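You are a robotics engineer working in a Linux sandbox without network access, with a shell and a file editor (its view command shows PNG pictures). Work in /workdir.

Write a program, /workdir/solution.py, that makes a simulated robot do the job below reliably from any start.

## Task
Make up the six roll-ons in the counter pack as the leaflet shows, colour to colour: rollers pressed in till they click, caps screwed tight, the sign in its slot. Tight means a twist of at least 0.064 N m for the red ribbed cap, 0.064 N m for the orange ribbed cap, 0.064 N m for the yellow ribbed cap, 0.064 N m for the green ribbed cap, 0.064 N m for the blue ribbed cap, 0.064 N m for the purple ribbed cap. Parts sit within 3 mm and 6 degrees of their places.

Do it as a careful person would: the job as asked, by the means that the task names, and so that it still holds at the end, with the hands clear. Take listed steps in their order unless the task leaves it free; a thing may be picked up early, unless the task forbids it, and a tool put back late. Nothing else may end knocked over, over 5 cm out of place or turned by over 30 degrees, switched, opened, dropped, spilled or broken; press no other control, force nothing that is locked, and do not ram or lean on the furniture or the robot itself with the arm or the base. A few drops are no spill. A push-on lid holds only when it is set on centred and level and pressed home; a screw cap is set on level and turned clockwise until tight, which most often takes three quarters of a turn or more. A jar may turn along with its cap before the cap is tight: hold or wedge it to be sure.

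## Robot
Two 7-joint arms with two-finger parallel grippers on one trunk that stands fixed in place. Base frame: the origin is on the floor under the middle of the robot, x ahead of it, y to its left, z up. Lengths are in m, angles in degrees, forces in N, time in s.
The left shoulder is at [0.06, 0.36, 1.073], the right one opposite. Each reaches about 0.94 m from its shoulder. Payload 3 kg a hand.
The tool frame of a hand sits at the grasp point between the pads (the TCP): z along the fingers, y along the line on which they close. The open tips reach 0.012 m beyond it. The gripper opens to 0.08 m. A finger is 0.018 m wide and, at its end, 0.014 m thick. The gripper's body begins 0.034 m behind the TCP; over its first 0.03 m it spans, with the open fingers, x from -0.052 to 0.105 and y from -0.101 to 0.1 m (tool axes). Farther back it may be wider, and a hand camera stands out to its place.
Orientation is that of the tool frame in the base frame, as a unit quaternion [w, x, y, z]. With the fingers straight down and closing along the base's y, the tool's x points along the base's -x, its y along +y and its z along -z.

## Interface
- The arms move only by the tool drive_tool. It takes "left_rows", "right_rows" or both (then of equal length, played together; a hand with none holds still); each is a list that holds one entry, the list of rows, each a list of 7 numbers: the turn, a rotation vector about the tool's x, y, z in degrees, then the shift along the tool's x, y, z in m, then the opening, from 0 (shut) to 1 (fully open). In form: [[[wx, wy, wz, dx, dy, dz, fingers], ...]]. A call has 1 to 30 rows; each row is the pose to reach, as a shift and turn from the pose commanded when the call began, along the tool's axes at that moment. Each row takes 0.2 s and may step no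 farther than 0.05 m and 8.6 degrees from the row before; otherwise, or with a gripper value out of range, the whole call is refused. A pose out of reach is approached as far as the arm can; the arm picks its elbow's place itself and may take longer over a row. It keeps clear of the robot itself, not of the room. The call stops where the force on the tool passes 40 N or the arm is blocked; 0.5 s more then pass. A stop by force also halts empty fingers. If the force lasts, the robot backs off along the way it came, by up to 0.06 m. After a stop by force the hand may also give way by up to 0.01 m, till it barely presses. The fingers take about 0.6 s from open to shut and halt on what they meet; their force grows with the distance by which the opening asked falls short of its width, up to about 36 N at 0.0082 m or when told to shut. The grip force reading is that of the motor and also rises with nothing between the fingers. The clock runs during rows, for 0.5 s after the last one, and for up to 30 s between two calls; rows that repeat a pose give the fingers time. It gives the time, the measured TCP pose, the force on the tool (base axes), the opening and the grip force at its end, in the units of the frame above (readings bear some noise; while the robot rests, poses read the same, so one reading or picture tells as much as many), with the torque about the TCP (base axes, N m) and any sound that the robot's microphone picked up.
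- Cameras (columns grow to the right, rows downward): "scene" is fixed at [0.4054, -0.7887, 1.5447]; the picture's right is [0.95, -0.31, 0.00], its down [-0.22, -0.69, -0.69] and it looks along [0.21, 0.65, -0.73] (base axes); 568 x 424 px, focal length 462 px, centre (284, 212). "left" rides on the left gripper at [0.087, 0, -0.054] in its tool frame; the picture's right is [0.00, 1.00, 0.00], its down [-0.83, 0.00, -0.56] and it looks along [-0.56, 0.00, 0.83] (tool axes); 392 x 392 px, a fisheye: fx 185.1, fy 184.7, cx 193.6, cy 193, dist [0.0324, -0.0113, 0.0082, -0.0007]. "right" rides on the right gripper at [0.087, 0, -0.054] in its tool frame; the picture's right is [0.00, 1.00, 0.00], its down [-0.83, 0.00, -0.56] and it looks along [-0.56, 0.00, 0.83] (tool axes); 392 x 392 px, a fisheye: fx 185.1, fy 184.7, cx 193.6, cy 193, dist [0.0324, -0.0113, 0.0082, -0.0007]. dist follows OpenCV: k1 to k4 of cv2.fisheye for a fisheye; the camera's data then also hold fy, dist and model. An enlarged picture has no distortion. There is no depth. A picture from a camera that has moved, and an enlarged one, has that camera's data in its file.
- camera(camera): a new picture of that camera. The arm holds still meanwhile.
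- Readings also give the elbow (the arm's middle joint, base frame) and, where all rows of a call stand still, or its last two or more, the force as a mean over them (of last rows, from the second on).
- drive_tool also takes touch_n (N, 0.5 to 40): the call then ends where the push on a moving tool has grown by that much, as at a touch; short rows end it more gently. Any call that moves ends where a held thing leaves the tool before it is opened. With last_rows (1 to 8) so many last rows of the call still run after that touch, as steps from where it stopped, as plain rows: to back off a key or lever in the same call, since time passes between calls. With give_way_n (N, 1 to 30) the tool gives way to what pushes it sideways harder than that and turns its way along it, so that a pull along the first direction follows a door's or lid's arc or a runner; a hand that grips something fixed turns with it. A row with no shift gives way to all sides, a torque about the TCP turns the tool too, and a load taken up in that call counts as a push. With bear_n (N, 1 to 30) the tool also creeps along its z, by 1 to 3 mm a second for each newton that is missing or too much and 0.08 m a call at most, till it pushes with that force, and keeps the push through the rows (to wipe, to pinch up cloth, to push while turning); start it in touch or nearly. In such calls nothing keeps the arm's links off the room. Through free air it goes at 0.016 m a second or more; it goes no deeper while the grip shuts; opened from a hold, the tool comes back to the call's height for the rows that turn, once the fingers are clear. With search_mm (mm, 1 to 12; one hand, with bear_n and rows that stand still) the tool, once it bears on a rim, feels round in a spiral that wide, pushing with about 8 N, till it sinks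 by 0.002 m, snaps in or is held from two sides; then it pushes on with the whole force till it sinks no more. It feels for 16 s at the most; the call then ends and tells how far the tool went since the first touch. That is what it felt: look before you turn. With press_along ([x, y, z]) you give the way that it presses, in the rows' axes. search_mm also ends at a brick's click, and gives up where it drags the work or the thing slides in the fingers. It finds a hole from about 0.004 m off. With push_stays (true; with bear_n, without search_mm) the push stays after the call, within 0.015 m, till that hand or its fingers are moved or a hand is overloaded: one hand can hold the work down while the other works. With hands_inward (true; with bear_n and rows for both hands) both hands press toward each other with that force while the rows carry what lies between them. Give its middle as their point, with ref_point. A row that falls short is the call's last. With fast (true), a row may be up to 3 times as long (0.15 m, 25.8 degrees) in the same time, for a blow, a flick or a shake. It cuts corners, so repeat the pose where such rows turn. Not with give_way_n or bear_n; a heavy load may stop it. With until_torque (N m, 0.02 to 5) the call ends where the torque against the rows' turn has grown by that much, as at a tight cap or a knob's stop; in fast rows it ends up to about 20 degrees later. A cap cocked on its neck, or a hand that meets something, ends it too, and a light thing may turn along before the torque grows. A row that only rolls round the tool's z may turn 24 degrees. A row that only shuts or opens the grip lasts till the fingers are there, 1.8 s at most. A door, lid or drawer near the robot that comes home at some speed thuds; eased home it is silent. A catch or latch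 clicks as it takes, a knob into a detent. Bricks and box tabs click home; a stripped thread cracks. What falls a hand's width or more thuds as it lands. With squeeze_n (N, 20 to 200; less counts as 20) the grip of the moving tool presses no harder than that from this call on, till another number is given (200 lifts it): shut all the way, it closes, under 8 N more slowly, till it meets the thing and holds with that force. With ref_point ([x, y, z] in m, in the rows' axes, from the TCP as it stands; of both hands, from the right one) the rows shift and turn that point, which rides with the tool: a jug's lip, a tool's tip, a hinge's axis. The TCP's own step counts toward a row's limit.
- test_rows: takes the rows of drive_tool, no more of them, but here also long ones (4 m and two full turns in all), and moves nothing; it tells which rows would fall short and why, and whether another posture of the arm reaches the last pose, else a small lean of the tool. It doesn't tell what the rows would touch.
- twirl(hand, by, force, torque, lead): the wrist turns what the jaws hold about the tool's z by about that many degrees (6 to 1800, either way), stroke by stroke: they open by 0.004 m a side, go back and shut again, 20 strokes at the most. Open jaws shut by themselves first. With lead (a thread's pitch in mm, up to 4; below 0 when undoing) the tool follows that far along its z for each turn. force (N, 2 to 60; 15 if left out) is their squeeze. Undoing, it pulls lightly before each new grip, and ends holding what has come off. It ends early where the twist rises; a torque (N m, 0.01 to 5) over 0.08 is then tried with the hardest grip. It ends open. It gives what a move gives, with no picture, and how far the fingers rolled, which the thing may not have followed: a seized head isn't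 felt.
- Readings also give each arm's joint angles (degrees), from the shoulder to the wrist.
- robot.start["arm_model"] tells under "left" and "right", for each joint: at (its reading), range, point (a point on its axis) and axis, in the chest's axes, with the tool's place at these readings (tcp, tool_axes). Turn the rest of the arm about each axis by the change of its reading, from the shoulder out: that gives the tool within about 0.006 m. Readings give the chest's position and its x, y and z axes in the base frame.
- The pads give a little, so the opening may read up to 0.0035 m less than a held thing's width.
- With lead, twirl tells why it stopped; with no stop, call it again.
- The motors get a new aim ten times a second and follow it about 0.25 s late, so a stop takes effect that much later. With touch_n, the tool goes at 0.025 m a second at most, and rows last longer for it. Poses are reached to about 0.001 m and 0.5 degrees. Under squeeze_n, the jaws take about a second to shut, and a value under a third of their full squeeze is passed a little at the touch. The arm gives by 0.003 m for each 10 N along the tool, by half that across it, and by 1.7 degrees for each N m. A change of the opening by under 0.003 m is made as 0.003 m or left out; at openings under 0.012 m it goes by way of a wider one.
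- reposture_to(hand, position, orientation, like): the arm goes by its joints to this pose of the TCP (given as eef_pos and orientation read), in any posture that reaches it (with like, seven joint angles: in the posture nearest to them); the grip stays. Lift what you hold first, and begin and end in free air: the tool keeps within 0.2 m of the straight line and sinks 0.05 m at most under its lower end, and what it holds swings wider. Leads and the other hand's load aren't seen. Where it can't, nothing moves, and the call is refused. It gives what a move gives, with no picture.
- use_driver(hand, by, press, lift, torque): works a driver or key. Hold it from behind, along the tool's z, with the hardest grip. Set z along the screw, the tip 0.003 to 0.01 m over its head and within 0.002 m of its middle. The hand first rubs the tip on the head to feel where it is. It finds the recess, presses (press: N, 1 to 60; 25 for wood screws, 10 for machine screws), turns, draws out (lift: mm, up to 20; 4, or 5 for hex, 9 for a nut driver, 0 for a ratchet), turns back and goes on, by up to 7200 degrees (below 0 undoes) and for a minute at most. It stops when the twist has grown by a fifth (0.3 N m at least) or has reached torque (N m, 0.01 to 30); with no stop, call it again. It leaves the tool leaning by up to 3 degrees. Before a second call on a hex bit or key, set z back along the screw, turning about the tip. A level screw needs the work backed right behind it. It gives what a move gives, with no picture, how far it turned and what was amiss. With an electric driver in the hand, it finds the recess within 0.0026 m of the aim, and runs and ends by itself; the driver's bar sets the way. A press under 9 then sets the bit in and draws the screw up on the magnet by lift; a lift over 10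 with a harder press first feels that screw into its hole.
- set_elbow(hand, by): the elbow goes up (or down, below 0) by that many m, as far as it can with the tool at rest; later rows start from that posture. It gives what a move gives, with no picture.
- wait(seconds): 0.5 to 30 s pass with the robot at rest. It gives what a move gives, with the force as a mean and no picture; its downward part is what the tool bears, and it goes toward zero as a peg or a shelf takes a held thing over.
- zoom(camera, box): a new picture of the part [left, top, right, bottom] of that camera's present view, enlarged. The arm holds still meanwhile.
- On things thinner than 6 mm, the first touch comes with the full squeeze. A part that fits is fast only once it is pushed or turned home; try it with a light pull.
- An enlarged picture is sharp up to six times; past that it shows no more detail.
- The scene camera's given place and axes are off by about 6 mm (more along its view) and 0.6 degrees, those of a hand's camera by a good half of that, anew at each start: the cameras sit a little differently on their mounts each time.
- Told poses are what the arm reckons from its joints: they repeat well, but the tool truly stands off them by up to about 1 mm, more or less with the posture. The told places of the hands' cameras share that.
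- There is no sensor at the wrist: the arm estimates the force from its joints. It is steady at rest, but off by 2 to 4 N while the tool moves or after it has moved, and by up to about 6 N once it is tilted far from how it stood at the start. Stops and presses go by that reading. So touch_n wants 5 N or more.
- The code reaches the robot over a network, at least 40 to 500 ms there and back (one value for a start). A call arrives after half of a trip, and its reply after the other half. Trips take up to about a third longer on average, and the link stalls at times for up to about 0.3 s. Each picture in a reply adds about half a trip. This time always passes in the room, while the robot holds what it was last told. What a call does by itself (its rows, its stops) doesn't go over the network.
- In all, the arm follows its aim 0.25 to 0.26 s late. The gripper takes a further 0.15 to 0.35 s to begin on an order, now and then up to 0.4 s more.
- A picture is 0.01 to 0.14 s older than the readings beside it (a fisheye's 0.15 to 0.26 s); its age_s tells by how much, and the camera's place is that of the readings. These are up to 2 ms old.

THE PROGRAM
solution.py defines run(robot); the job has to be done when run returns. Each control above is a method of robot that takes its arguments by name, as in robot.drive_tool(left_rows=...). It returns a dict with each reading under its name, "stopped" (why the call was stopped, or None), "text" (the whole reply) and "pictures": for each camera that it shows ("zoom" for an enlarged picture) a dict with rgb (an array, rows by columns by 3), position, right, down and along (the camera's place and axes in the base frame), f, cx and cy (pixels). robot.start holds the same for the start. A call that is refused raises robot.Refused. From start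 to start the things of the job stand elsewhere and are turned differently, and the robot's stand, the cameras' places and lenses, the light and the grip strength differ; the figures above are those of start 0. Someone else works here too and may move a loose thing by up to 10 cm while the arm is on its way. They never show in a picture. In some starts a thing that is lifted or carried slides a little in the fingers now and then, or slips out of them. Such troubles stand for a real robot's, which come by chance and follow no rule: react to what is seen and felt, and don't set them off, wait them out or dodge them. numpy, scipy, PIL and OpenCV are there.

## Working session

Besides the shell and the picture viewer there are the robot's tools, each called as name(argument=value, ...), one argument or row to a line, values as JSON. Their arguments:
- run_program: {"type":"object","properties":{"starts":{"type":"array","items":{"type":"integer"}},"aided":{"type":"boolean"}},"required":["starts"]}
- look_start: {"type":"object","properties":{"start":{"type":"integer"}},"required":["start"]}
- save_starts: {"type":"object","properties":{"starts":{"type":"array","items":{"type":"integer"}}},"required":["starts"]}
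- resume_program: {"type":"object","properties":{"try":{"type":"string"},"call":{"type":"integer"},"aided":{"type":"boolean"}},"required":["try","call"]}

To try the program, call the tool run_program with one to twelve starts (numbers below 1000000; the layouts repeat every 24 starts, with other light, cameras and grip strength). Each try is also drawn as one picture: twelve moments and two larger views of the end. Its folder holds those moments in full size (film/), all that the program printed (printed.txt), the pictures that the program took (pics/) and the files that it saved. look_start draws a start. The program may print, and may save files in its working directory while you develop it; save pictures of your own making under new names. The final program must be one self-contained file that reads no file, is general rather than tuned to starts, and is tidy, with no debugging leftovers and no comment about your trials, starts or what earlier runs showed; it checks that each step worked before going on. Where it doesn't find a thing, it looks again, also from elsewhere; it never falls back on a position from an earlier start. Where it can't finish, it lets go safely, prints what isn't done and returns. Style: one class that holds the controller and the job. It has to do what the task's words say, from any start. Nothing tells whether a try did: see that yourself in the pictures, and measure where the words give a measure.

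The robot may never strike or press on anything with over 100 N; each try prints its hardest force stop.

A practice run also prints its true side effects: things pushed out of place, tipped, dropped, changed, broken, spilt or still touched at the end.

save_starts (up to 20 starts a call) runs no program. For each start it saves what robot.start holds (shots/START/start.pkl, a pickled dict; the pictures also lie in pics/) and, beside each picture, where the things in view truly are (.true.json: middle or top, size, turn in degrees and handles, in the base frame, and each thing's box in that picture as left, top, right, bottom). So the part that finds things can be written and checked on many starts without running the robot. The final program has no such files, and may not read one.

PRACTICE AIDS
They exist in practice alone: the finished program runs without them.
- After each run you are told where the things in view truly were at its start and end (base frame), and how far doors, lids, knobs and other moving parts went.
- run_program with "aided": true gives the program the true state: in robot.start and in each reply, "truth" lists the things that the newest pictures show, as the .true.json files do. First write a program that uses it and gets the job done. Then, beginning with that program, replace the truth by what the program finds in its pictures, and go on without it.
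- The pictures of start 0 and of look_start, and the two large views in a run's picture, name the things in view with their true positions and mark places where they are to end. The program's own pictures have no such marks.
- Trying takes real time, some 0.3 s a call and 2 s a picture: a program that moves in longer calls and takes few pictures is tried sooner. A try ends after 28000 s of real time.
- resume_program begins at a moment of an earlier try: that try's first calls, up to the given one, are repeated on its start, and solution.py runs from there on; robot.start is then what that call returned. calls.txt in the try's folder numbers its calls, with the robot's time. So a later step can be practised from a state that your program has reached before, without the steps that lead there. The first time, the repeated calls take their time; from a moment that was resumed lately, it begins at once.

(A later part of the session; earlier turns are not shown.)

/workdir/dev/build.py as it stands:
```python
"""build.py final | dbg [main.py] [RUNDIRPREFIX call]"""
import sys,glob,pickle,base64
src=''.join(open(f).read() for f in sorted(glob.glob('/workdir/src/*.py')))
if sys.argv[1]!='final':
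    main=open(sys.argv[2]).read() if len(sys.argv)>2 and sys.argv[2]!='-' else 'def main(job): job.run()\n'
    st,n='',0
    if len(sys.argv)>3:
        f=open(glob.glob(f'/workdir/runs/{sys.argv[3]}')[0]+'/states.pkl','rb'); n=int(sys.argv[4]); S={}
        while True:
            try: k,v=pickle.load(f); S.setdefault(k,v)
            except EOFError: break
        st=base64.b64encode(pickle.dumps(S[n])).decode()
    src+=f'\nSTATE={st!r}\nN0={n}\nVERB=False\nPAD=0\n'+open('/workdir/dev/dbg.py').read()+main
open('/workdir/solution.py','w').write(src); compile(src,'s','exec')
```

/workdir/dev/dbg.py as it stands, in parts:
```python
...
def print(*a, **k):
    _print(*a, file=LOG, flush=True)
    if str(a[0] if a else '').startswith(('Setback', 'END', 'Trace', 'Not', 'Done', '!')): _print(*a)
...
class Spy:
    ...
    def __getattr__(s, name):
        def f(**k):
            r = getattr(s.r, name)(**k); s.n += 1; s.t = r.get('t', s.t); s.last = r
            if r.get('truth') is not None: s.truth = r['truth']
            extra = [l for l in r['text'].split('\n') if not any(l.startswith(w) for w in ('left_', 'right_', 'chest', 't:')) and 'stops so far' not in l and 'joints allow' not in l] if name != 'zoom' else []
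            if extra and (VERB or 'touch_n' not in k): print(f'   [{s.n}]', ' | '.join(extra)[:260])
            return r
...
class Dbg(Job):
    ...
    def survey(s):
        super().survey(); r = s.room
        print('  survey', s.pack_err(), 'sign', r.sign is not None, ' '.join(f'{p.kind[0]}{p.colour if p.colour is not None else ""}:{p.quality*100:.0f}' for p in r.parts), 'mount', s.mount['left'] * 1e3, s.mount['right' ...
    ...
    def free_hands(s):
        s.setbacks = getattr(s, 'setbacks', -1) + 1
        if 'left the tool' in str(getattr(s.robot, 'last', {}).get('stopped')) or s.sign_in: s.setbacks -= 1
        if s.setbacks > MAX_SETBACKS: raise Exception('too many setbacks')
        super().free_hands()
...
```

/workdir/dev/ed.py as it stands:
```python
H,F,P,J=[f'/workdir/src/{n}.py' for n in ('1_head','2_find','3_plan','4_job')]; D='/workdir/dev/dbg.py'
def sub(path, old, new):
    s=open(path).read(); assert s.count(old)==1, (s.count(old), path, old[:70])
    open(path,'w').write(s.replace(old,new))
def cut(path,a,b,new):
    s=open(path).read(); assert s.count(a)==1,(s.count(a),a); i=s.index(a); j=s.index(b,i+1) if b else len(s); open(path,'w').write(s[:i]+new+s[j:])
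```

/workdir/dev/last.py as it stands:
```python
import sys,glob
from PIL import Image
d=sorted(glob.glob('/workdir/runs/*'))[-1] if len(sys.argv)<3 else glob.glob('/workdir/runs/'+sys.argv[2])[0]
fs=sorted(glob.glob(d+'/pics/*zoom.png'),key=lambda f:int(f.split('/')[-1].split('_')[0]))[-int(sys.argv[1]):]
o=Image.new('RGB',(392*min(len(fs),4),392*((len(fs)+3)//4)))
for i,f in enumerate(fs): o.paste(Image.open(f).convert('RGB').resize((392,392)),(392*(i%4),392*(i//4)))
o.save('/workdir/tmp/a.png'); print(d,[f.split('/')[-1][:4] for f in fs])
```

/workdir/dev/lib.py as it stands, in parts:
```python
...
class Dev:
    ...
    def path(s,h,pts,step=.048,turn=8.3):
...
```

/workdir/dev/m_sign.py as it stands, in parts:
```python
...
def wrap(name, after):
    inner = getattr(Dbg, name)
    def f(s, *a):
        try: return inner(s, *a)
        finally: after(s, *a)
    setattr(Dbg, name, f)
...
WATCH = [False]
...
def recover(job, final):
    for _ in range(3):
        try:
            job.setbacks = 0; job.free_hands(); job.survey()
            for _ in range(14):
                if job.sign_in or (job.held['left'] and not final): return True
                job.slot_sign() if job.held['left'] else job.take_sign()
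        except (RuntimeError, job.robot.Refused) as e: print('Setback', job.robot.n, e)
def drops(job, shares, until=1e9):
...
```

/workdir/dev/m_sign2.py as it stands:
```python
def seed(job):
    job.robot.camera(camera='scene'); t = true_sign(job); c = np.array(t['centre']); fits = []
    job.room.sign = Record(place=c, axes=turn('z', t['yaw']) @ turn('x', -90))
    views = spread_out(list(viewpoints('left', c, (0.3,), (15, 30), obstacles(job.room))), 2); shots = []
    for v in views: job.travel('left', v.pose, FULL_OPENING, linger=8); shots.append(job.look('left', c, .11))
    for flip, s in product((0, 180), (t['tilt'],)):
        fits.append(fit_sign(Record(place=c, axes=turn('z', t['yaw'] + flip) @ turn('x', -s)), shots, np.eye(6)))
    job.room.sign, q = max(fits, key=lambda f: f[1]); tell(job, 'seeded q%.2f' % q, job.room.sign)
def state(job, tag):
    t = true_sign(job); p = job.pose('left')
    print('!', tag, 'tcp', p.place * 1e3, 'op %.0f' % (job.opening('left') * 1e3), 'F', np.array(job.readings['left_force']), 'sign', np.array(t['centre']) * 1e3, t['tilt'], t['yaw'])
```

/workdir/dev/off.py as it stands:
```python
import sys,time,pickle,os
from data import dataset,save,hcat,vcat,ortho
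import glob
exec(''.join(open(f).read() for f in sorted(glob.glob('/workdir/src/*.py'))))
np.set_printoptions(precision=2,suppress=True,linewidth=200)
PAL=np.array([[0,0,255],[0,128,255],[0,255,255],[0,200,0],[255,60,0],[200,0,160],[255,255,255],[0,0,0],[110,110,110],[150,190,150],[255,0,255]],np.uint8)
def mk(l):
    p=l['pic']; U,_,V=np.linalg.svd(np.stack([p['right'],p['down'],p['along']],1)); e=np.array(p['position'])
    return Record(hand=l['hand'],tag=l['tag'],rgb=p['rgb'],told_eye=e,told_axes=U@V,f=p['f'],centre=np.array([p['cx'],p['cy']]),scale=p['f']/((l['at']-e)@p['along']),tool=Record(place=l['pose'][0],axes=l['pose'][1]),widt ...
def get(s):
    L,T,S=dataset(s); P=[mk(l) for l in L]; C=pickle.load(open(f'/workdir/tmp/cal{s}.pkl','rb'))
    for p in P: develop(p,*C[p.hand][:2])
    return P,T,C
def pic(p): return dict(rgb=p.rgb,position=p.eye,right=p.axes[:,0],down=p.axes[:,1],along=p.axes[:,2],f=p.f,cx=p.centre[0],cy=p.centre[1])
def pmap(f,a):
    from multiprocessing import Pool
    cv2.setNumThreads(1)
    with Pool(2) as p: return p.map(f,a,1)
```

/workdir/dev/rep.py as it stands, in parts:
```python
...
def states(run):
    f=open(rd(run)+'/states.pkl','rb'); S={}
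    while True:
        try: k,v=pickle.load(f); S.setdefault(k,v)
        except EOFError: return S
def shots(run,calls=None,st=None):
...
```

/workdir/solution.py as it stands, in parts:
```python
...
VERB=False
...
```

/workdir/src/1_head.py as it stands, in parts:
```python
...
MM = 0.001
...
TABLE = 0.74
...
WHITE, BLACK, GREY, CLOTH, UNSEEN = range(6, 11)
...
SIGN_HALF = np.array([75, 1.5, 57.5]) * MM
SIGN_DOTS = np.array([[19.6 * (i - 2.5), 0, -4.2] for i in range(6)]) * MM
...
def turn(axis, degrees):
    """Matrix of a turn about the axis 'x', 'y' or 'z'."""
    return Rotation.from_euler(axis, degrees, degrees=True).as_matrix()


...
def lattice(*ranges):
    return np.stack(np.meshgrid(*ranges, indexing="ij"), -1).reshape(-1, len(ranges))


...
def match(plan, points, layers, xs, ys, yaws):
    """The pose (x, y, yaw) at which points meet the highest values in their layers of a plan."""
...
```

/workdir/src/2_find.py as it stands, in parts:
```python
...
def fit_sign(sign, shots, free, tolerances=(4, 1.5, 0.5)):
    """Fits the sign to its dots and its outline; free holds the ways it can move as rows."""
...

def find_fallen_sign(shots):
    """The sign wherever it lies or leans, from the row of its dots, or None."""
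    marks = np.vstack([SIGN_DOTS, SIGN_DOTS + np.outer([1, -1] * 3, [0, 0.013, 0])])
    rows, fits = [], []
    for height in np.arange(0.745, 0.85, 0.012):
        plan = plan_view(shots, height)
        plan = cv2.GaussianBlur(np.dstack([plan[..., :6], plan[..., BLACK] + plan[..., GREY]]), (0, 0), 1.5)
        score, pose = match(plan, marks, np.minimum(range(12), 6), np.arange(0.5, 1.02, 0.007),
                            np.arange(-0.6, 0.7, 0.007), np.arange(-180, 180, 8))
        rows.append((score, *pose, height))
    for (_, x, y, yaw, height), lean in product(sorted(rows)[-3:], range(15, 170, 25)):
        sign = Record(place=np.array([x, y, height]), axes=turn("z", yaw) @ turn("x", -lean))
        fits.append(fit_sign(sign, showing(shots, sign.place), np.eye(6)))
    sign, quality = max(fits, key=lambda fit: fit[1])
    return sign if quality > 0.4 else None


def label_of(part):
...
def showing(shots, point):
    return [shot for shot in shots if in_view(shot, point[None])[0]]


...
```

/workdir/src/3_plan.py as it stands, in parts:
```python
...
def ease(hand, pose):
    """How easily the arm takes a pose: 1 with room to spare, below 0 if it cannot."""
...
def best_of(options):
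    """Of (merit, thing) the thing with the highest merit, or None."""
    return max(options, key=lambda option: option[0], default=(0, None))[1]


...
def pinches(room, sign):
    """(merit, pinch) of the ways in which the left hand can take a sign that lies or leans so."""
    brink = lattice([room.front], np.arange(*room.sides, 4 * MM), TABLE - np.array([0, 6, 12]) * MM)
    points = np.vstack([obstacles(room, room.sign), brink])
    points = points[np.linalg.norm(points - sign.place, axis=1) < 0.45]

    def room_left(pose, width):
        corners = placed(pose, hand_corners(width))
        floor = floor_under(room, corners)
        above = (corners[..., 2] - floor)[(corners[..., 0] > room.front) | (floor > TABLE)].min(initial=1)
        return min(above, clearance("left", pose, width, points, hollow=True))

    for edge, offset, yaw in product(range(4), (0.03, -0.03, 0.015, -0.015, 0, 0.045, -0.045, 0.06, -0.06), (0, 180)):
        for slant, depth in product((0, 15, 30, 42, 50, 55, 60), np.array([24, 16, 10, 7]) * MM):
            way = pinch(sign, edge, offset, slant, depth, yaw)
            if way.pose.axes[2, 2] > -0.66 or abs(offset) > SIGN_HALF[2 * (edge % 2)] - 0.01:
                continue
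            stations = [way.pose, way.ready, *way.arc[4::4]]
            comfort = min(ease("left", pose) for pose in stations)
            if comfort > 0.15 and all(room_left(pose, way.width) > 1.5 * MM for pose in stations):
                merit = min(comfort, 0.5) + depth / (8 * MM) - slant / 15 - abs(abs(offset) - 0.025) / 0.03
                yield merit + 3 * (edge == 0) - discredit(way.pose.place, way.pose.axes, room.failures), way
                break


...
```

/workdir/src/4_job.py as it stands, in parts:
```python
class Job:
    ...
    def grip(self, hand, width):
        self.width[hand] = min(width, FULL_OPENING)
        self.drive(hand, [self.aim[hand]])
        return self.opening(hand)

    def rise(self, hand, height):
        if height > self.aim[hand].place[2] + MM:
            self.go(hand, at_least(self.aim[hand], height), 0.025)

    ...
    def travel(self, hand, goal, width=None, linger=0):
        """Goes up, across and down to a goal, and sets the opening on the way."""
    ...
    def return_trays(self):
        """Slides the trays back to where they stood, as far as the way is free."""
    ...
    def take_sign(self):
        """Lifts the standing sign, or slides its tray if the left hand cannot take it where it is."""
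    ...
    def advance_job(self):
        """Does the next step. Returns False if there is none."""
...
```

View /workdir/tmp/a.png

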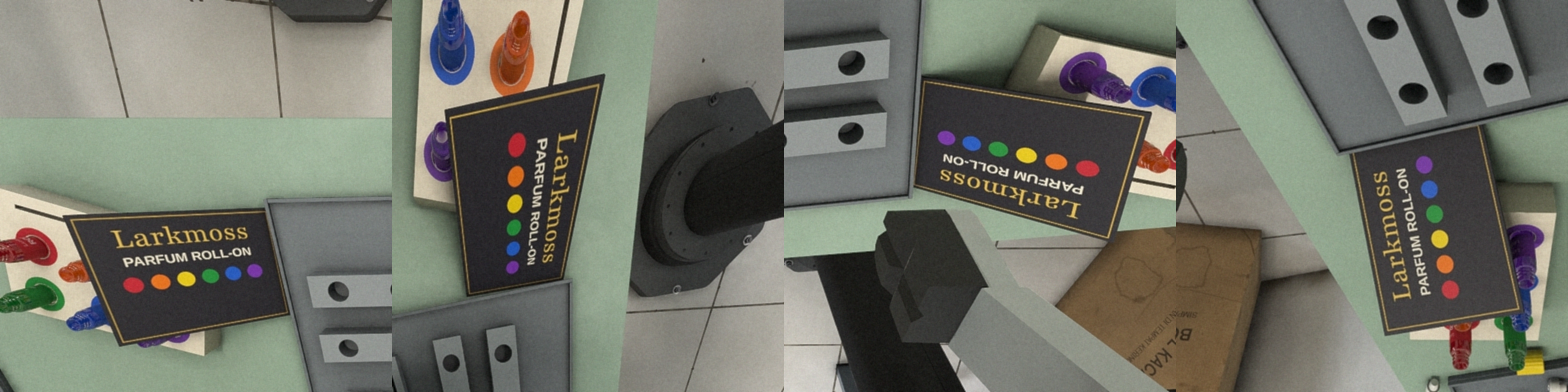

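```bash
cd /workdir && cat dev/rep.py | head -30; cat > tmp/e1.py <<'EOF'
import sys
sys.path.insert(0,'/workdir/dev')
from ed import *
cut(F, 'def find_fallen_sign(shots):', '    sign, quality = max(fits, key=lambda fit: fit[1])', '''def find_fallen_sign(shots):
    """The sign wherever it lies or leans, from the row of its dots and the dark beside them, or None."""
    marks = np.vstack([SIGN_DOTS, SIGN_DOTS + np.outer([1, -1] * 3, [0, 0.013, 0])])
    heights, rows, fits = np.arange(0.744, 0.86, 0.011), [], []
    plans = np.dstack([cv2.GaussianBlur(np.dstack([plan[..., :6], plan[..., BLACK] + plan[..., GREY]]), (0, 0), 1.5)
                       for plan in map(partial(plan_view, shots), heights)])
    for height, slope in product(heights[:-2], range(-54, 55, 18)):
        points = marks @ turn("y", slope).T
        if height + points[:, 2].min() > TABLE - 4 * MM:
            layers = 7 * abs(height + points[:, 2:] - heights).argmin(1) + np.minimum(range(12), 6)
            score, pose = match(plans, points, layers, np.arange(0.5, 1.02, 0.007), np.arange(-0.6, 0.7, 0.007),
                                np.arange(-180, 180, 8))
            rows.append((score, *pose, height, slope))
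    for (_, x, y, yaw, height, slope), lean in product(sorted(rows)[-3:], range(15, 170, 25)):
        sign = Record(place=np.array([x, y, height]), axes=turn("z", yaw) @ turn("y", slope) @ turn("x", -lean))
        fits.append(fit_sign(sign, showing(shots, sign.place), np.eye(6)))
''')
EOF
python3 tmp/e1.py; sed -n '/^def find_fallen_sign/,/^def [g-z]/p' src/2_find.py
```

```text
"""offline replay helpers: state(run,call), shots(run,ids)"""
from off import *
import json
def rd(run): return (glob.glob(f'/workdir/runs/{run}') or glob.glob(f'/workdir/runs/{run}*'))[0]
def states(run):
    f=open(rd(run)+'/states.pkl','rb'); S={}
    while True:
        try: k,v=pickle.load(f); S.setdefault(k,v)
        except EOFError: return S
def shots(run,calls=None,st=None):
    f=open(rd(run)+'/shots.pkl','rb'); L=[]; files=sorted(glob.glob(rd(run)+'/pics/*zoom.png'),key=lambda f:int(f.split('/')[-1].split('_')[0]))
    while True:
        try: L.append(pickle.load(f))
        except EOFError: break
    out=[]
    for (n,d,m,w,T),fn in zip(L,files[-len(L):]):
        if calls is None or n in calls:
            p=Record(**d); p.rgb=cv2.imread(fn)[:,:,::-1].copy(); p.n=n; p.truth=T
            develop(p,*((m,w) if st is None else (st['mount'][p.hand],st['white'][p.hand]))); out.append(p)
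    return out
def show(P,parts=(),size=300,labels=True,cols=4):
    ims=[]
    for p in P:
        a=p.rgb[:,:,::-1].copy()
        for q in parts:
            for u in project(p,outline(q,p.eye) if hasattr(q,'kind') else q)[0]: cv2.circle(a,tuple(map(int,u)),1,(255,0,255),-1)
        cv2.putText(a,str(p.n),(2,14),0,.5,(255,255,0)); ims.append(a)
        if labels: ims.append(PAL[p.labels])
    from sheet import sheet; sheet(ims,cols=min(cols,len(ims)),size=size)
def find_fallen_sign(shots):
    """The sign wherever it lies or leans, from the row of its dots and the dark beside them, or None."""
    marks = np.vstack([SIGN_DOTS, SIGN_DOTS + np.outer([1, -1] * 3, [0, 0.013, 0])])
    heights, rows, fits = np.arange(0.744, 0.86, 0.011), [], []
    plans = np.dstack([cv2.GaussianBlur(np.dstack([plan[..., :6], plan[..., BLACK] + plan[..., GREY]]), (0, 0), 1.5)
                       for plan in map(partial(plan_view, shots), heights)])
    for height, slope in product(heights[:-2], range(-54, 55, 18)):
        points = marks @ turn("y", slope).T
        if height + points[:, 2].min() > TABLE - 4 * MM:
            layers = 7 * abs(height + points[:, 2:] - heights).argmin(1) + np.minimum(range(12), 6)
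            score, pose = match(plans, points, layers, np.arange(0.5, 1.02, 0.007), np.arange(-0.6, 0.7, 0.007),
                                np.arange(-180, 180, 8))
            rows.append((score, *pose, height, slope))
    for (_, x, y, yaw, height, slope), lean in product(sorted(rows)[-3:], range(15, 170, 25)):
        sign = Record(place=np.array([x, y, height]), axes=turn("z", yaw) @ turn("y", slope) @ turn("x", -lean))
        fits.append(fit_sign(sign, showing(shots, sign.place), np.eye(6)))
    sign, quality = max(fits, key=lambda fit: fit[1])
    return sign if quality > 0.4 else None


def label_of(part):
```

```bash
cd /workdir/dev && export OMP_NUM_THREADS=1 OPENBLAS_NUM_THREADS=1; cat > fs1.py <<'EOF'
from rep import *
def one(a):
    run, n = a
    P = shots(run, range(n, n + 62))[:48]
    t0 = time.time(); s = find_fallen_sign(P); dt = time.time() - t0
    T = [t for p in P for t in p.truth if 'sign' in t['name']][-1]
    out = f"{a} {len(P)} {dt:.0f}s true {T['centre']} {T['tilt']} " + (f"err {(s.place - T['centre']) * 1e3} tilt {np.degrees(np.arccos(s.axes[2, 2])):.0f} slope {np.degrees(np.arcsin(s.axes[2,0])):.0f}" if s else 'none')
    if s:
        S = states(run); room = S[max(k for k in S if k <= n + 70)]['room']; room.sign = s
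        t0 = time.time(); W = list(pinches(room, s)); w = best_of(W)
        out += f" pinches {len(W)} edges {sorted({x.edge for _, x in W})} best {w and (w.edge, round(w.width * 1e3), (w.held.place * 1e3).round())} {time.time() - t0:.0f}s"
    return out
for r in pmap(one, [('061', 580), ('061', 491), ('060', 673), ('060', 491), ('059', 583)]): print(r)
EOF
python3 fs1.py
```

```text
('061', 580) 47 20s true [0.643, 0.064, 0.785] 90 err [-0.65 -0.03  0.63] tilt 90 slope -36 pinches 23 edges [0, 2, 3] best (0, 45, array([30.,  0., 46.])) 1s
('061', 491) 47 23s true [0.682, 0.065, 0.778] 50 err [-1.   -0.05  0.25] tilt 50 slope 0 pinches 12 edges [0, 1] best (0, 22, array([-45.,   0.,  45.])) 2s
('060', 673) 48 22s true [0.754, 0.087, 0.748] 94 err [-0.98 -0.18  0.42] tilt 93 slope 2 pinches 0 edges [] best None 2s
('060', 491) 47 20s true [0.814, 0.172, 0.766] 102 err [ 0.21  0.21 -0.17] tilt 103 slope -9 pinches 10 edges [2] best (2, 29, array([-30.,  -0.,  53.])) 2s
('059', 583) 48 21s true [0.662, 0.243, 0.769] 90 err [-0.2  -0.48  0.79] tilt 93 slope -0 pinches 23 edges [0, 1, 2] best (0, 28, array([-30.,  -0.,  59.])) 2s
```

```bash
cd /workdir && cat >> dev/m_sign2.py <<'EOF'
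def topple(job, x, y, top, z=.76):
    """Lets the held sign fall over from its bottom edge at (x, y), toward the heading top."""
    held = job.held['left']; options = []
    for flip in (0, 180):
        axes = turn('z', top) @ turn('y', 20) @ turn('z', 90 + flip); a = axes @ held.axes.T
        pose = Record(place=np.array([x, y, z]) + SIGN_HALF[2] * axes[:, 2] - a @ held.place, axes=a); options.append((ease('left', pose), pose))
    job.travel('left', best_of(options), linger=3)
    job.held['left'] = None; job.grip('left', 0.05); job.rise('left', 1.0)
EOF
(cat dev/m_sign.py dev/m_sign2.py; cat <<'EOF'
LOUD=1
wrap('wipe', lambda s, h, sh: print('!  wiped', h.hand, sh * 1e3))
wrap('slide_tray', lambda s, side, sh: print('!  tray', side, sh * 1e3))
def main(job):
    WATCH[0] = True
    job.take_sign(); topple(job, .80, .14, -100); print('! ->', recover(job, True), job.sign_in); job.return_trays()
EOF
) > tmp/m.py; python3 dev/build.py dbg tmp/m.py 053_start48 470
```

```text
(no output)
```

resume_program(
  try="053_start48",
  call=470,
  aided=true,
)

```text
start 48: the program ran to its end; ended at 1710 s after 373 calls; force stops 2, the hardest at 40 N; side effects: none; picture: runs/062_start48/film.png
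truly, at the start (base frame, m): counter pack middle [0.683, -0.067, 0.755], turned 71.0 degrees; red slim bottle middle [0.76, 0.17, 0.756], turned 178.0 degrees; orange slim bottle middle [0.611, 0.29, 0.778], turned -165.0 degrees; yellow slim bottle middle [0.762, 0.332, 0.778], turned 135.0 degrees; green slim bottle middle [0.608, 0.369, 0.778], turned 92.0 degrees; blue slim bottle middle [0.546, 0.139, 0.772], turned 137.0 degrees; purple slim bottle middle [0.721, 0.117, 0.757], turned -21.0 degrees; black sign middle [0.813, 0.259, 0.805], turned -89.0 degrees; roller plug middle [0.594, -0.321, 0.753], turned 84.0 degrees; red ribbed cap middle [0.579, -0.463, 0.756], turned -164.0 degrees; roller plug middle [0.826, -0.223, 0.747], turned 122.0 degrees; orange ribbed cap middle [0.731, -0.475, 0.757], turned -111.0 degrees; roller plug middle [0.545, -0.249, 0.747], turned 64.0 degrees; yellow ribbed cap middle [0.659, -0.223, 0.75], turned 170.0 degrees; roller plug middle [0.676, -0.274, 0.753], turned -108.0 degrees; green ribbed cap middle [0.811, -0.517, 0.75], turned 95.0 degrees
truly, at the end (base frame, m): counter pack middle [0.652, -0.041, 0.755], turned 73.0 degrees; red slim bottle middle [0.62, -0.095, 0.778], turned -102.0 degrees; orange slim bottle middle [0.639, -0.037, 0.778], turned 47.0 degrees; yellow slim bottle middle [0.657, 0.023, 0.778], turned -14.0 degrees; green slim bottle middle [0.668, -0.111, 0.778], turned -57.0 degrees; blue slim bottle middle [0.687, -0.052, 0.778], turned -12.0 degrees; purple slim bottle middle [0.705, 0.008, 0.778], turned -115.0 degrees; black sign middle [0.59, 0.15, 0.741], turned -15.0 degrees; red ribbed cap middle [0.579, -0.463, 0.756], turned -164.0 degrees; roller plug middle [0.826, -0.223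, 0.747], turned 122.0 degrees; orange ribbed cap middle [0.731, -0.475, 0.757], turned -111.0 degrees; yellow ribbed cap middle [0.659, -0.223, 0.75], turned 170.0 degrees; green ribbed cap middle [0.811, -0.517, 0.75], turned 95.0 degrees; roller plug middle [0.804, -0.308, 0.753], turned -34.0 degrees; blue ribbed cap middle [0.869, -0.411, 0.75], turned 3.0 degrees; purple ribbed cap middle [0.729, -0.521, 0.75], turned -97.0 degrees
!  inspected [813.7 258.7 805.5] lean 3 top to 1 err [ 0.3  0.3 -0.5] 4
!  surveyed [791.5  84.  747.8] lean 95 top to -100 err [0.5 0.  0.2] 95
!  inspected [791.4  83.4 747. ] lean 96 top to -100 err [0.6 0.6 1. ] 95
!  surveyed [796.5  93.  741.9] lean 89 top to -106 err [ 0.5  0.  -0.9] 90
!  tray left [ -3.5 119.9   0. ]
!  inspected [796.4  92.5 741.7] lean 90 top to -106 err [ 0.6  0.5 -0.7] 90
!  wiped left [ 0. 60.  0.]
!  inspected [797.3 150.3 741.7] lean 90 top to -106 err [ 0.7  0.7 -0.7] 90
!  wiped left [-70.   0.   0.]
!  inspected [726.9 151.  741.4] lean 90 top to -106 err [ 1.1  1.  -0.4] 90
!  wiped left [-70.   0.   0.]
!  inspected [658.  150.5 741.5] lean 90 top to -106 err [ 1.   0.5 -0.5] 90
!  wiped left [-70.   0.   0.]
!  inspected [588.1 150.3 741.7] lean 90 top to -106 err [ 0.9  0.7 -0.7] 90
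!  pinched edge 1 lean 48 plan [45.  0. 77.] held False
Setback 691 the fingers met something beside the sign
!  surveyed [589.7 149.3 742.1] lean 91 top to -105 err [ 0.3  0.7 -1.1] 90
!  inspected [589.2 149.5 741.6] lean 90 top to -105 err [ 0.8  0.5 -0.6] 90
!  pinched edge 1 lean 40 plan [45. -0. 77.] held False
Setback 767 the fingers met something beside the sign
!  surveyed [589.6 149.1 742.1] lean 91 top to -105 err [ 0.4  0.9 -1.1] 90
!  inspected [589.2 149.3 741.6] lean 90 top to -105 err [ 0.8  0.7 -0.6] 90
!  pinched edge 1 lean 40 plan [45.  0. 77.] held False
Setback 843 the fingers met something beside the sign
! -> None False
END 843 calls t 1710.4 cpu 188 done 6 fast 6 sign False
```

```bash
cd /workdir && grep -n -A8 'pinch_sign' runs/062_start48/log.txt | cut -c1-250 | head -40; sed -n '/^def find_furniture/,/^def [g-z]/p' src/2_find.py | head -60; python3 dev/last.py 2; grep -i -o '"name": "[^"]*"' start0/pics/*.json | sort | uniq -c | head
```

```text
62:[685 t1419 c106 q10,-1] pinch_sign 
63-  touch [691] short 4.4 z 749.1 F[-0.2  0.7 -1.9]
64-!  pinched edge 1 lean 48 plan [45.  0. 77.] held False
65-Setback 691 the fingers met something beside the sign
66-*[691 t1438 c106 q52,-1] free_hands
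67-[696 t1453 c106 q-1,-1] survey
68-  survey pack err [-0.  -0.5] 0.4 sign True c1:91 c4:88 c0:81 c5:74 p:71 c3:70 c2:69 p:66 p:62 p:61 p:58 p:53 mount [ 0.4  0.9  4.5 -0.4  0.1  0.3] [ 0.1  3.7 -1.2 -0.2  0.1  0.2]
69-!  surveyed [589.7 149.3 742.1] lean 91 top to -105 err [ 0.3  0.7 -1.1] 90
70-*[755 t1512 c146 q22,27] take_sign
--
73:[761 t1558 c149 q60,22] pinch_sign 
74-  touch [767] short 6.2 z 751.4 F[-0.4  1.3 -0.6]
75-!  pinched edge 1 lean 40 plan [45. -0. 77.] held False
76-Setback 767 the fingers met something beside the sign
77-*[767 t1576 c149 q48,22] free_hands
78-[771 t1586 c149 q-21,22] survey
79-  survey pack err [ 0.1 -0.5] 0.5 sign True c1:89 c4:88 c0:83 c5:75 c3:71 p:69 p:67 c2:67 p:61 p:60 p:58 p:55 mount [ 0.4  0.9  4.5 -0.4  0.1  0.3] [ 0.1  3.7 -1.2 -0.2  0.1  0.2]
80-!  surveyed [589.6 149.1 742.1] lean 91 top to -105 err [ 0.4  0.9 -1.1] 90
81-*[830 t1644 c185 q0,54] take_sign
--
84:[837 t1693 c188 q38,-1] pinch_sign 
85-  touch [843] short 7.4 z 753.4 F[ 0.   0.3 -1.5]
86-!  pinched edge 1 lean 40 plan [45.  0. 77.] held False
87-Setback 843 the fingers met something beside the sign
88-! -> None False
89-END 843 calls t 1710.4 cpu 188 done 6 fast 6 sign False
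def find_furniture(shots):
    """The trays, the foot of the leaflet and the table's outline."""
    cloth = plan_view(shots, 0.745)[..., CLOTH]
    plan = cv2.GaussianBlur(np.dstack([cloth < 0.25, cloth > 0.25]).astype(np.float32), (0, 0), 1.5)
    inner, outer = (border(*(TRAY_HALF + margin), 0.02) for margin in (-0.003, 0.003))
    rim, layers = np.vstack([inner, outer]), np.repeat([0, 1], [len(inner), len(outer)])
    trays = {}
    for hand, side in SIDE.items():
        pose = match(plan, rim, layers, np.arange(0.56, 0.85, 0.006), side * np.arange(0.02, 0.6, 0.006),
                     np.arange(-30, 31, 3))[1]
        trays[hand] = level_pose(*pose, 0)
    foot = lattice([0.005], np.linspace(-0.2, 0.2, 21), [0])
    ends = lattice([0.02, 0.04, 0.06], [-1, 1], [0])
    inner = np.vstack([foot, ends * [1, LEAFLET_HALF - 0.01, 0]])
    outer = np.vstack([foot - [0.01, 0, 0], ends * [1, LEAFLET_HALF + 0.01, 0]])
    pose = match(plan, np.vstack([inner, outer]), np.repeat([0, 1], len(inner)), np.arange(0.86, 1.03, 0.006),
                 np.arange(-0.3, 0.5, 0.008), np.arange(-30, 31, 3))[1]
    rows, columns = ((cloth > 0.5).mean(axis) > 0.2 for axis in (1, 0))
    front = PLAN_CORNER[0] + CELL * rows.argmax()
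    sides = PLAN_CORNER[1] + CELL * np.flatnonzero(columns)[[0, -1]]
    return Record(trays=trays, leaflet=level_pose(*pose, TABLE), front=front, sides=sides)


def in_view(shot, points, sign=None):
/workdir/runs/062_start48 ['893_', '896_']
```

View /workdir/tmp/a.png

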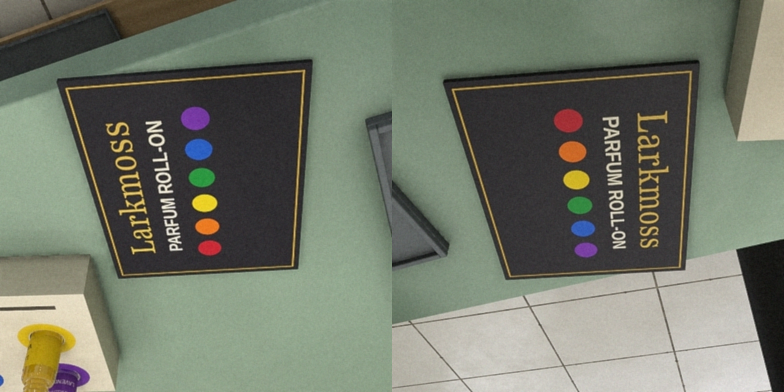

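View /workdir/runs/062_start48/film.png

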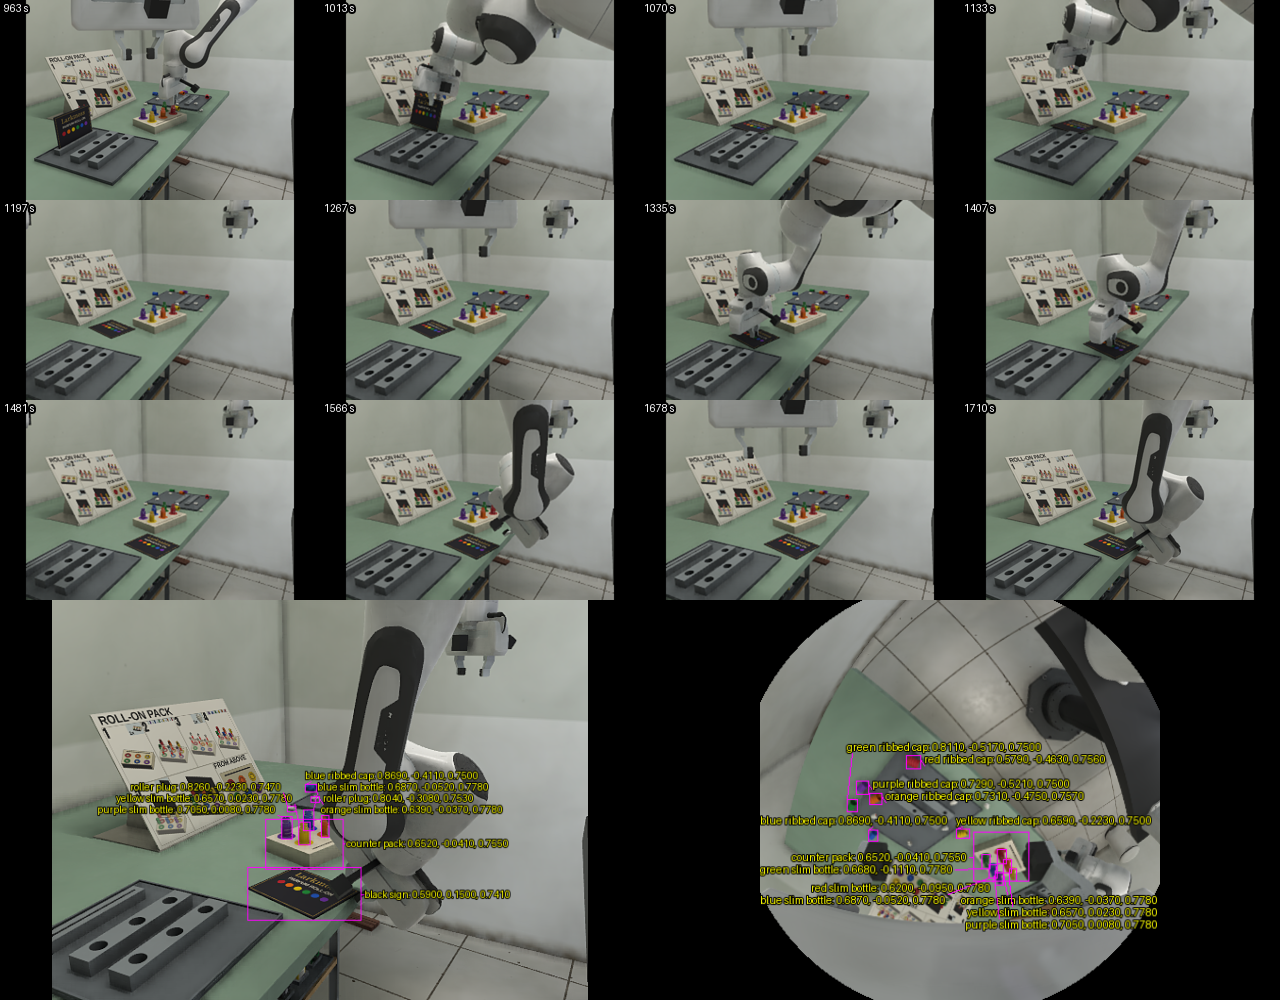

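```bash
cd /workdir && cut -c1-220 runs/062_start48/log.txt | grep -v 'survey' | sed -n 8,52p; grep -n 'stop' runs/062_start48/calls.txt | head
```

```text
!  inspected [791.4  83.4 747. ] lean 96 top to -100 err [0.6 0.6 1. ] 95
[561 t1134 c47 q55,22] slide_sign
*[561 t1134 c48 q55,22] slide_tray left [ -3.5 119.9   0. ]
[561 t1134 c48 q55,22] drag  [ -3.5 119.9   0. ] 0.034
  touch [563] short 0.6 z 763.8 F[-1.3  0.1  0.7]
  grip 33.9 F[-1.1  0.6  1.1]
  touch [566] short 1.0 z 763.2 F[-0.4 -4.5  1.2]
  rocking 0
!  tray left [ -3.5 119.9   0. ]
*[631 t1233 c90 q-0,53] take_sign
[631 t1233 c90 q-0,53] recover_sign
!  inspected [796.4  92.5 741.7] lean 90 top to -106 err [ 0.6  0.5 -0.7] 90
[638 t1282 c92 q40,-1] slide_sign
[638 t1282 c93 q40,-1] wipe  [ 0. 60.  0.]
  touch [641] short 4.8 z 755.4 F[-1.2  0.3  0.1]
  touch [643] short 6.6 z 755.1 F[-2.1 -4.1 10.6]
  wiped F [-2.1 -4.1 10.6] [798.1 150.2 755.1]
!  wiped left [ 0. 60.  0.]
*[644 t1304 c93 q6,-1] take_sign
[644 t1304 c93 q6,-1] recover_sign
!  inspected [797.3 150.3 741.7] lean 90 top to -106 err [ 0.7  0.7 -0.7] 90
[649 t1315 c96 q41,-1] slide_sign
[649 t1315 c96 q41,-1] wipe  [-70.   0.   0.]
  touch [652] short 4.8 z 755.4 F[-1.7 -0.2  1.1]
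  touch [655] short 6.6 z 755.3 F[2.6 1.  8.6]
  wiped F [2.6 1.  8.6] [730.5 149.9 755.3]
!  wiped left [-70.   0.   0.]
*[656 t1338 c96 q5,-1] take_sign
[656 t1338 c96 q5,-1] recover_sign
!  inspected [726.9 151.  741.4] lean 90 top to -106 err [ 1.1  1.  -0.4] 90
[661 t1349 c99 q36,-1] slide_sign
[661 t1349 c99 q36,-1] wipe  [-70.   0.   0.]
  touch [664] short 5.0 z 755.4 F[-0.2 -0.4  1.1]
  touch [667] short 6.8 z 755.1 F[3.3 0.3 9.5]
  wiped F [3.3 0.3 9.5] [660.3 150.2 755.1]
!  wiped left [-70.   0.   0.]
*[668 t1372 c99 q-0,-1] take_sign
[668 t1372 c99 q-0,-1] recover_sign
!  inspected [658.  150.5 741.5] lean 90 top to -106 err [ 1.   0.5 -0.5] 90
[673 t1384 c102 q26,-1] slide_sign
[673 t1384 c103 q26,-1] wipe  [-70.   0.   0.]
  touch [676] short 4.8 z 755.3 F[-0.6  0.7  0.1]
  touch [679] short 6.8 z 755.3 F[ 4.4 -0.4 10.3]
  wiped F [ 4.4 -0.4 10.3] [591.1 150.5 755.3]
!  wiped left [-70.   0.   0.]
```

```bash
cd /workdir && cat > tmp/e1.py <<'EOF'
import sys
sys.path.insert(0,'/workdir/dev')
from ed import *
sub(P, '''    brink = lattice([room.front], np.arange(*room.sides, 4 * MM), TABLE - np.array([0, 6, 12]) * MM)
''', '''    front = room.front - 0.012
    brink = lattice([front], np.arange(*room.sides, 4 * MM), TABLE - np.array([0, 6, 12]) * MM)
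''')
sub(P, "(corners[..., 0] > room.front)", "(corners[..., 0] > front)")
sub(D, """            if extra and (VERB or 'touch_n' not in k):""", """            if 'passed 40' in str(r.get('stopped')) or '40 N' in str(r.get('stopped')): print('! hard stop', s.n, r['stopped'][:60])
            if extra and (VERB or 'touch_n' not in k):""")
EOF
python3 tmp/e1.py; grep -h -i 'force' runs/0[45]*/log.txt | cut -c1-160 | sed 's/[0-9]\+/N/g' | sort | uniq -c | sort -rn | head -5; grep '^\*' runs/062_start48/log.txt | tail -12
```

```text
      6    [N] stopped in row N (left hand): the force on the tool passed its limit at N N (the readings are from after the stop); the commanded pose is now the mea
      4    [N] stopped in row N (left hand): the force on the tool passed its limit at N N (the readings are from after the stop); the commanded pose is now the me
      2 Setback: the left hand did not get there (stopped in row N (left hand): the force on the tool passed its limit at N N (the readings are from after the stop); t
      2    [N] stopped in row N (left hand): the force on the tool passed its limit at N N (the readings are from after the stop); the commanded pose is now the meas
      1 Setback: the left hand did not get there (stopped in row N (left hand): the force on the tool passed its limit at N N (the readings are from after the stop); 
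*[492 t1017 c1 q57,-1] free_hands
*[555 t1087 c44 q21,27] take_sign
*[561 t1134 c48 q55,22] slide_tray left [ -3.5 119.9   0. ]
*[631 t1233 c90 q-0,53] take_sign
*[644 t1304 c93 q6,-1] take_sign
*[656 t1338 c96 q5,-1] take_sign
*[668 t1372 c99 q-0,-1] take_sign
*[680 t1408 c103 q-8,-1] take_sign
*[691 t1438 c106 q52,-1] free_hands
*[755 t1512 c146 q22,27] take_sign
*[767 t1576 c149 q48,22] free_hands
*[830 t1644 c185 q0,54] take_sign
```

```bash
cd /workdir && sed -i "s/if 'passed 40' in str(r.get('stopped')) or '40 N' in str(r.get('stopped')):/if 'passed its limit' in str(r.get('stopped')):/" dev/dbg.py && (cat dev/m_sign.py dev/m_sign2.py; cat <<'EOF'
LOUD=0
wrap('wipe', lambda s, h, sh: WATCH[0] and print('  wiped', h.hand, sh * 1e3))
def main(job):
    rng = np.random.default_rng(int(job.robot.start['left_eef_pos'][0] * 1e5))
    for _ in range(4):
        try:
            job.free_hands(); job.survey()
            while len(job.fast) < 6: job.advance_job()
            while not job.held['left']: job.take_sign()
            break
        except (RuntimeError, job.robot.Refused) as e: print('Setback', job.robot.n, e)
    shares = [round(float(v), 2) for v in rng.permutation([rng.uniform(0, .35), rng.uniform(.35, .7), rng.uniform(.7, 1), rng.choice([1.2, 2])])]
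    drops(job, shares[:3], 1350)
    job.return_trays()
EOF
) > tmp/m.py; cp tmp/m.py dev/m_drops.py; python3 dev/build.py dbg tmp/m.py
```

```text
(no output)
```

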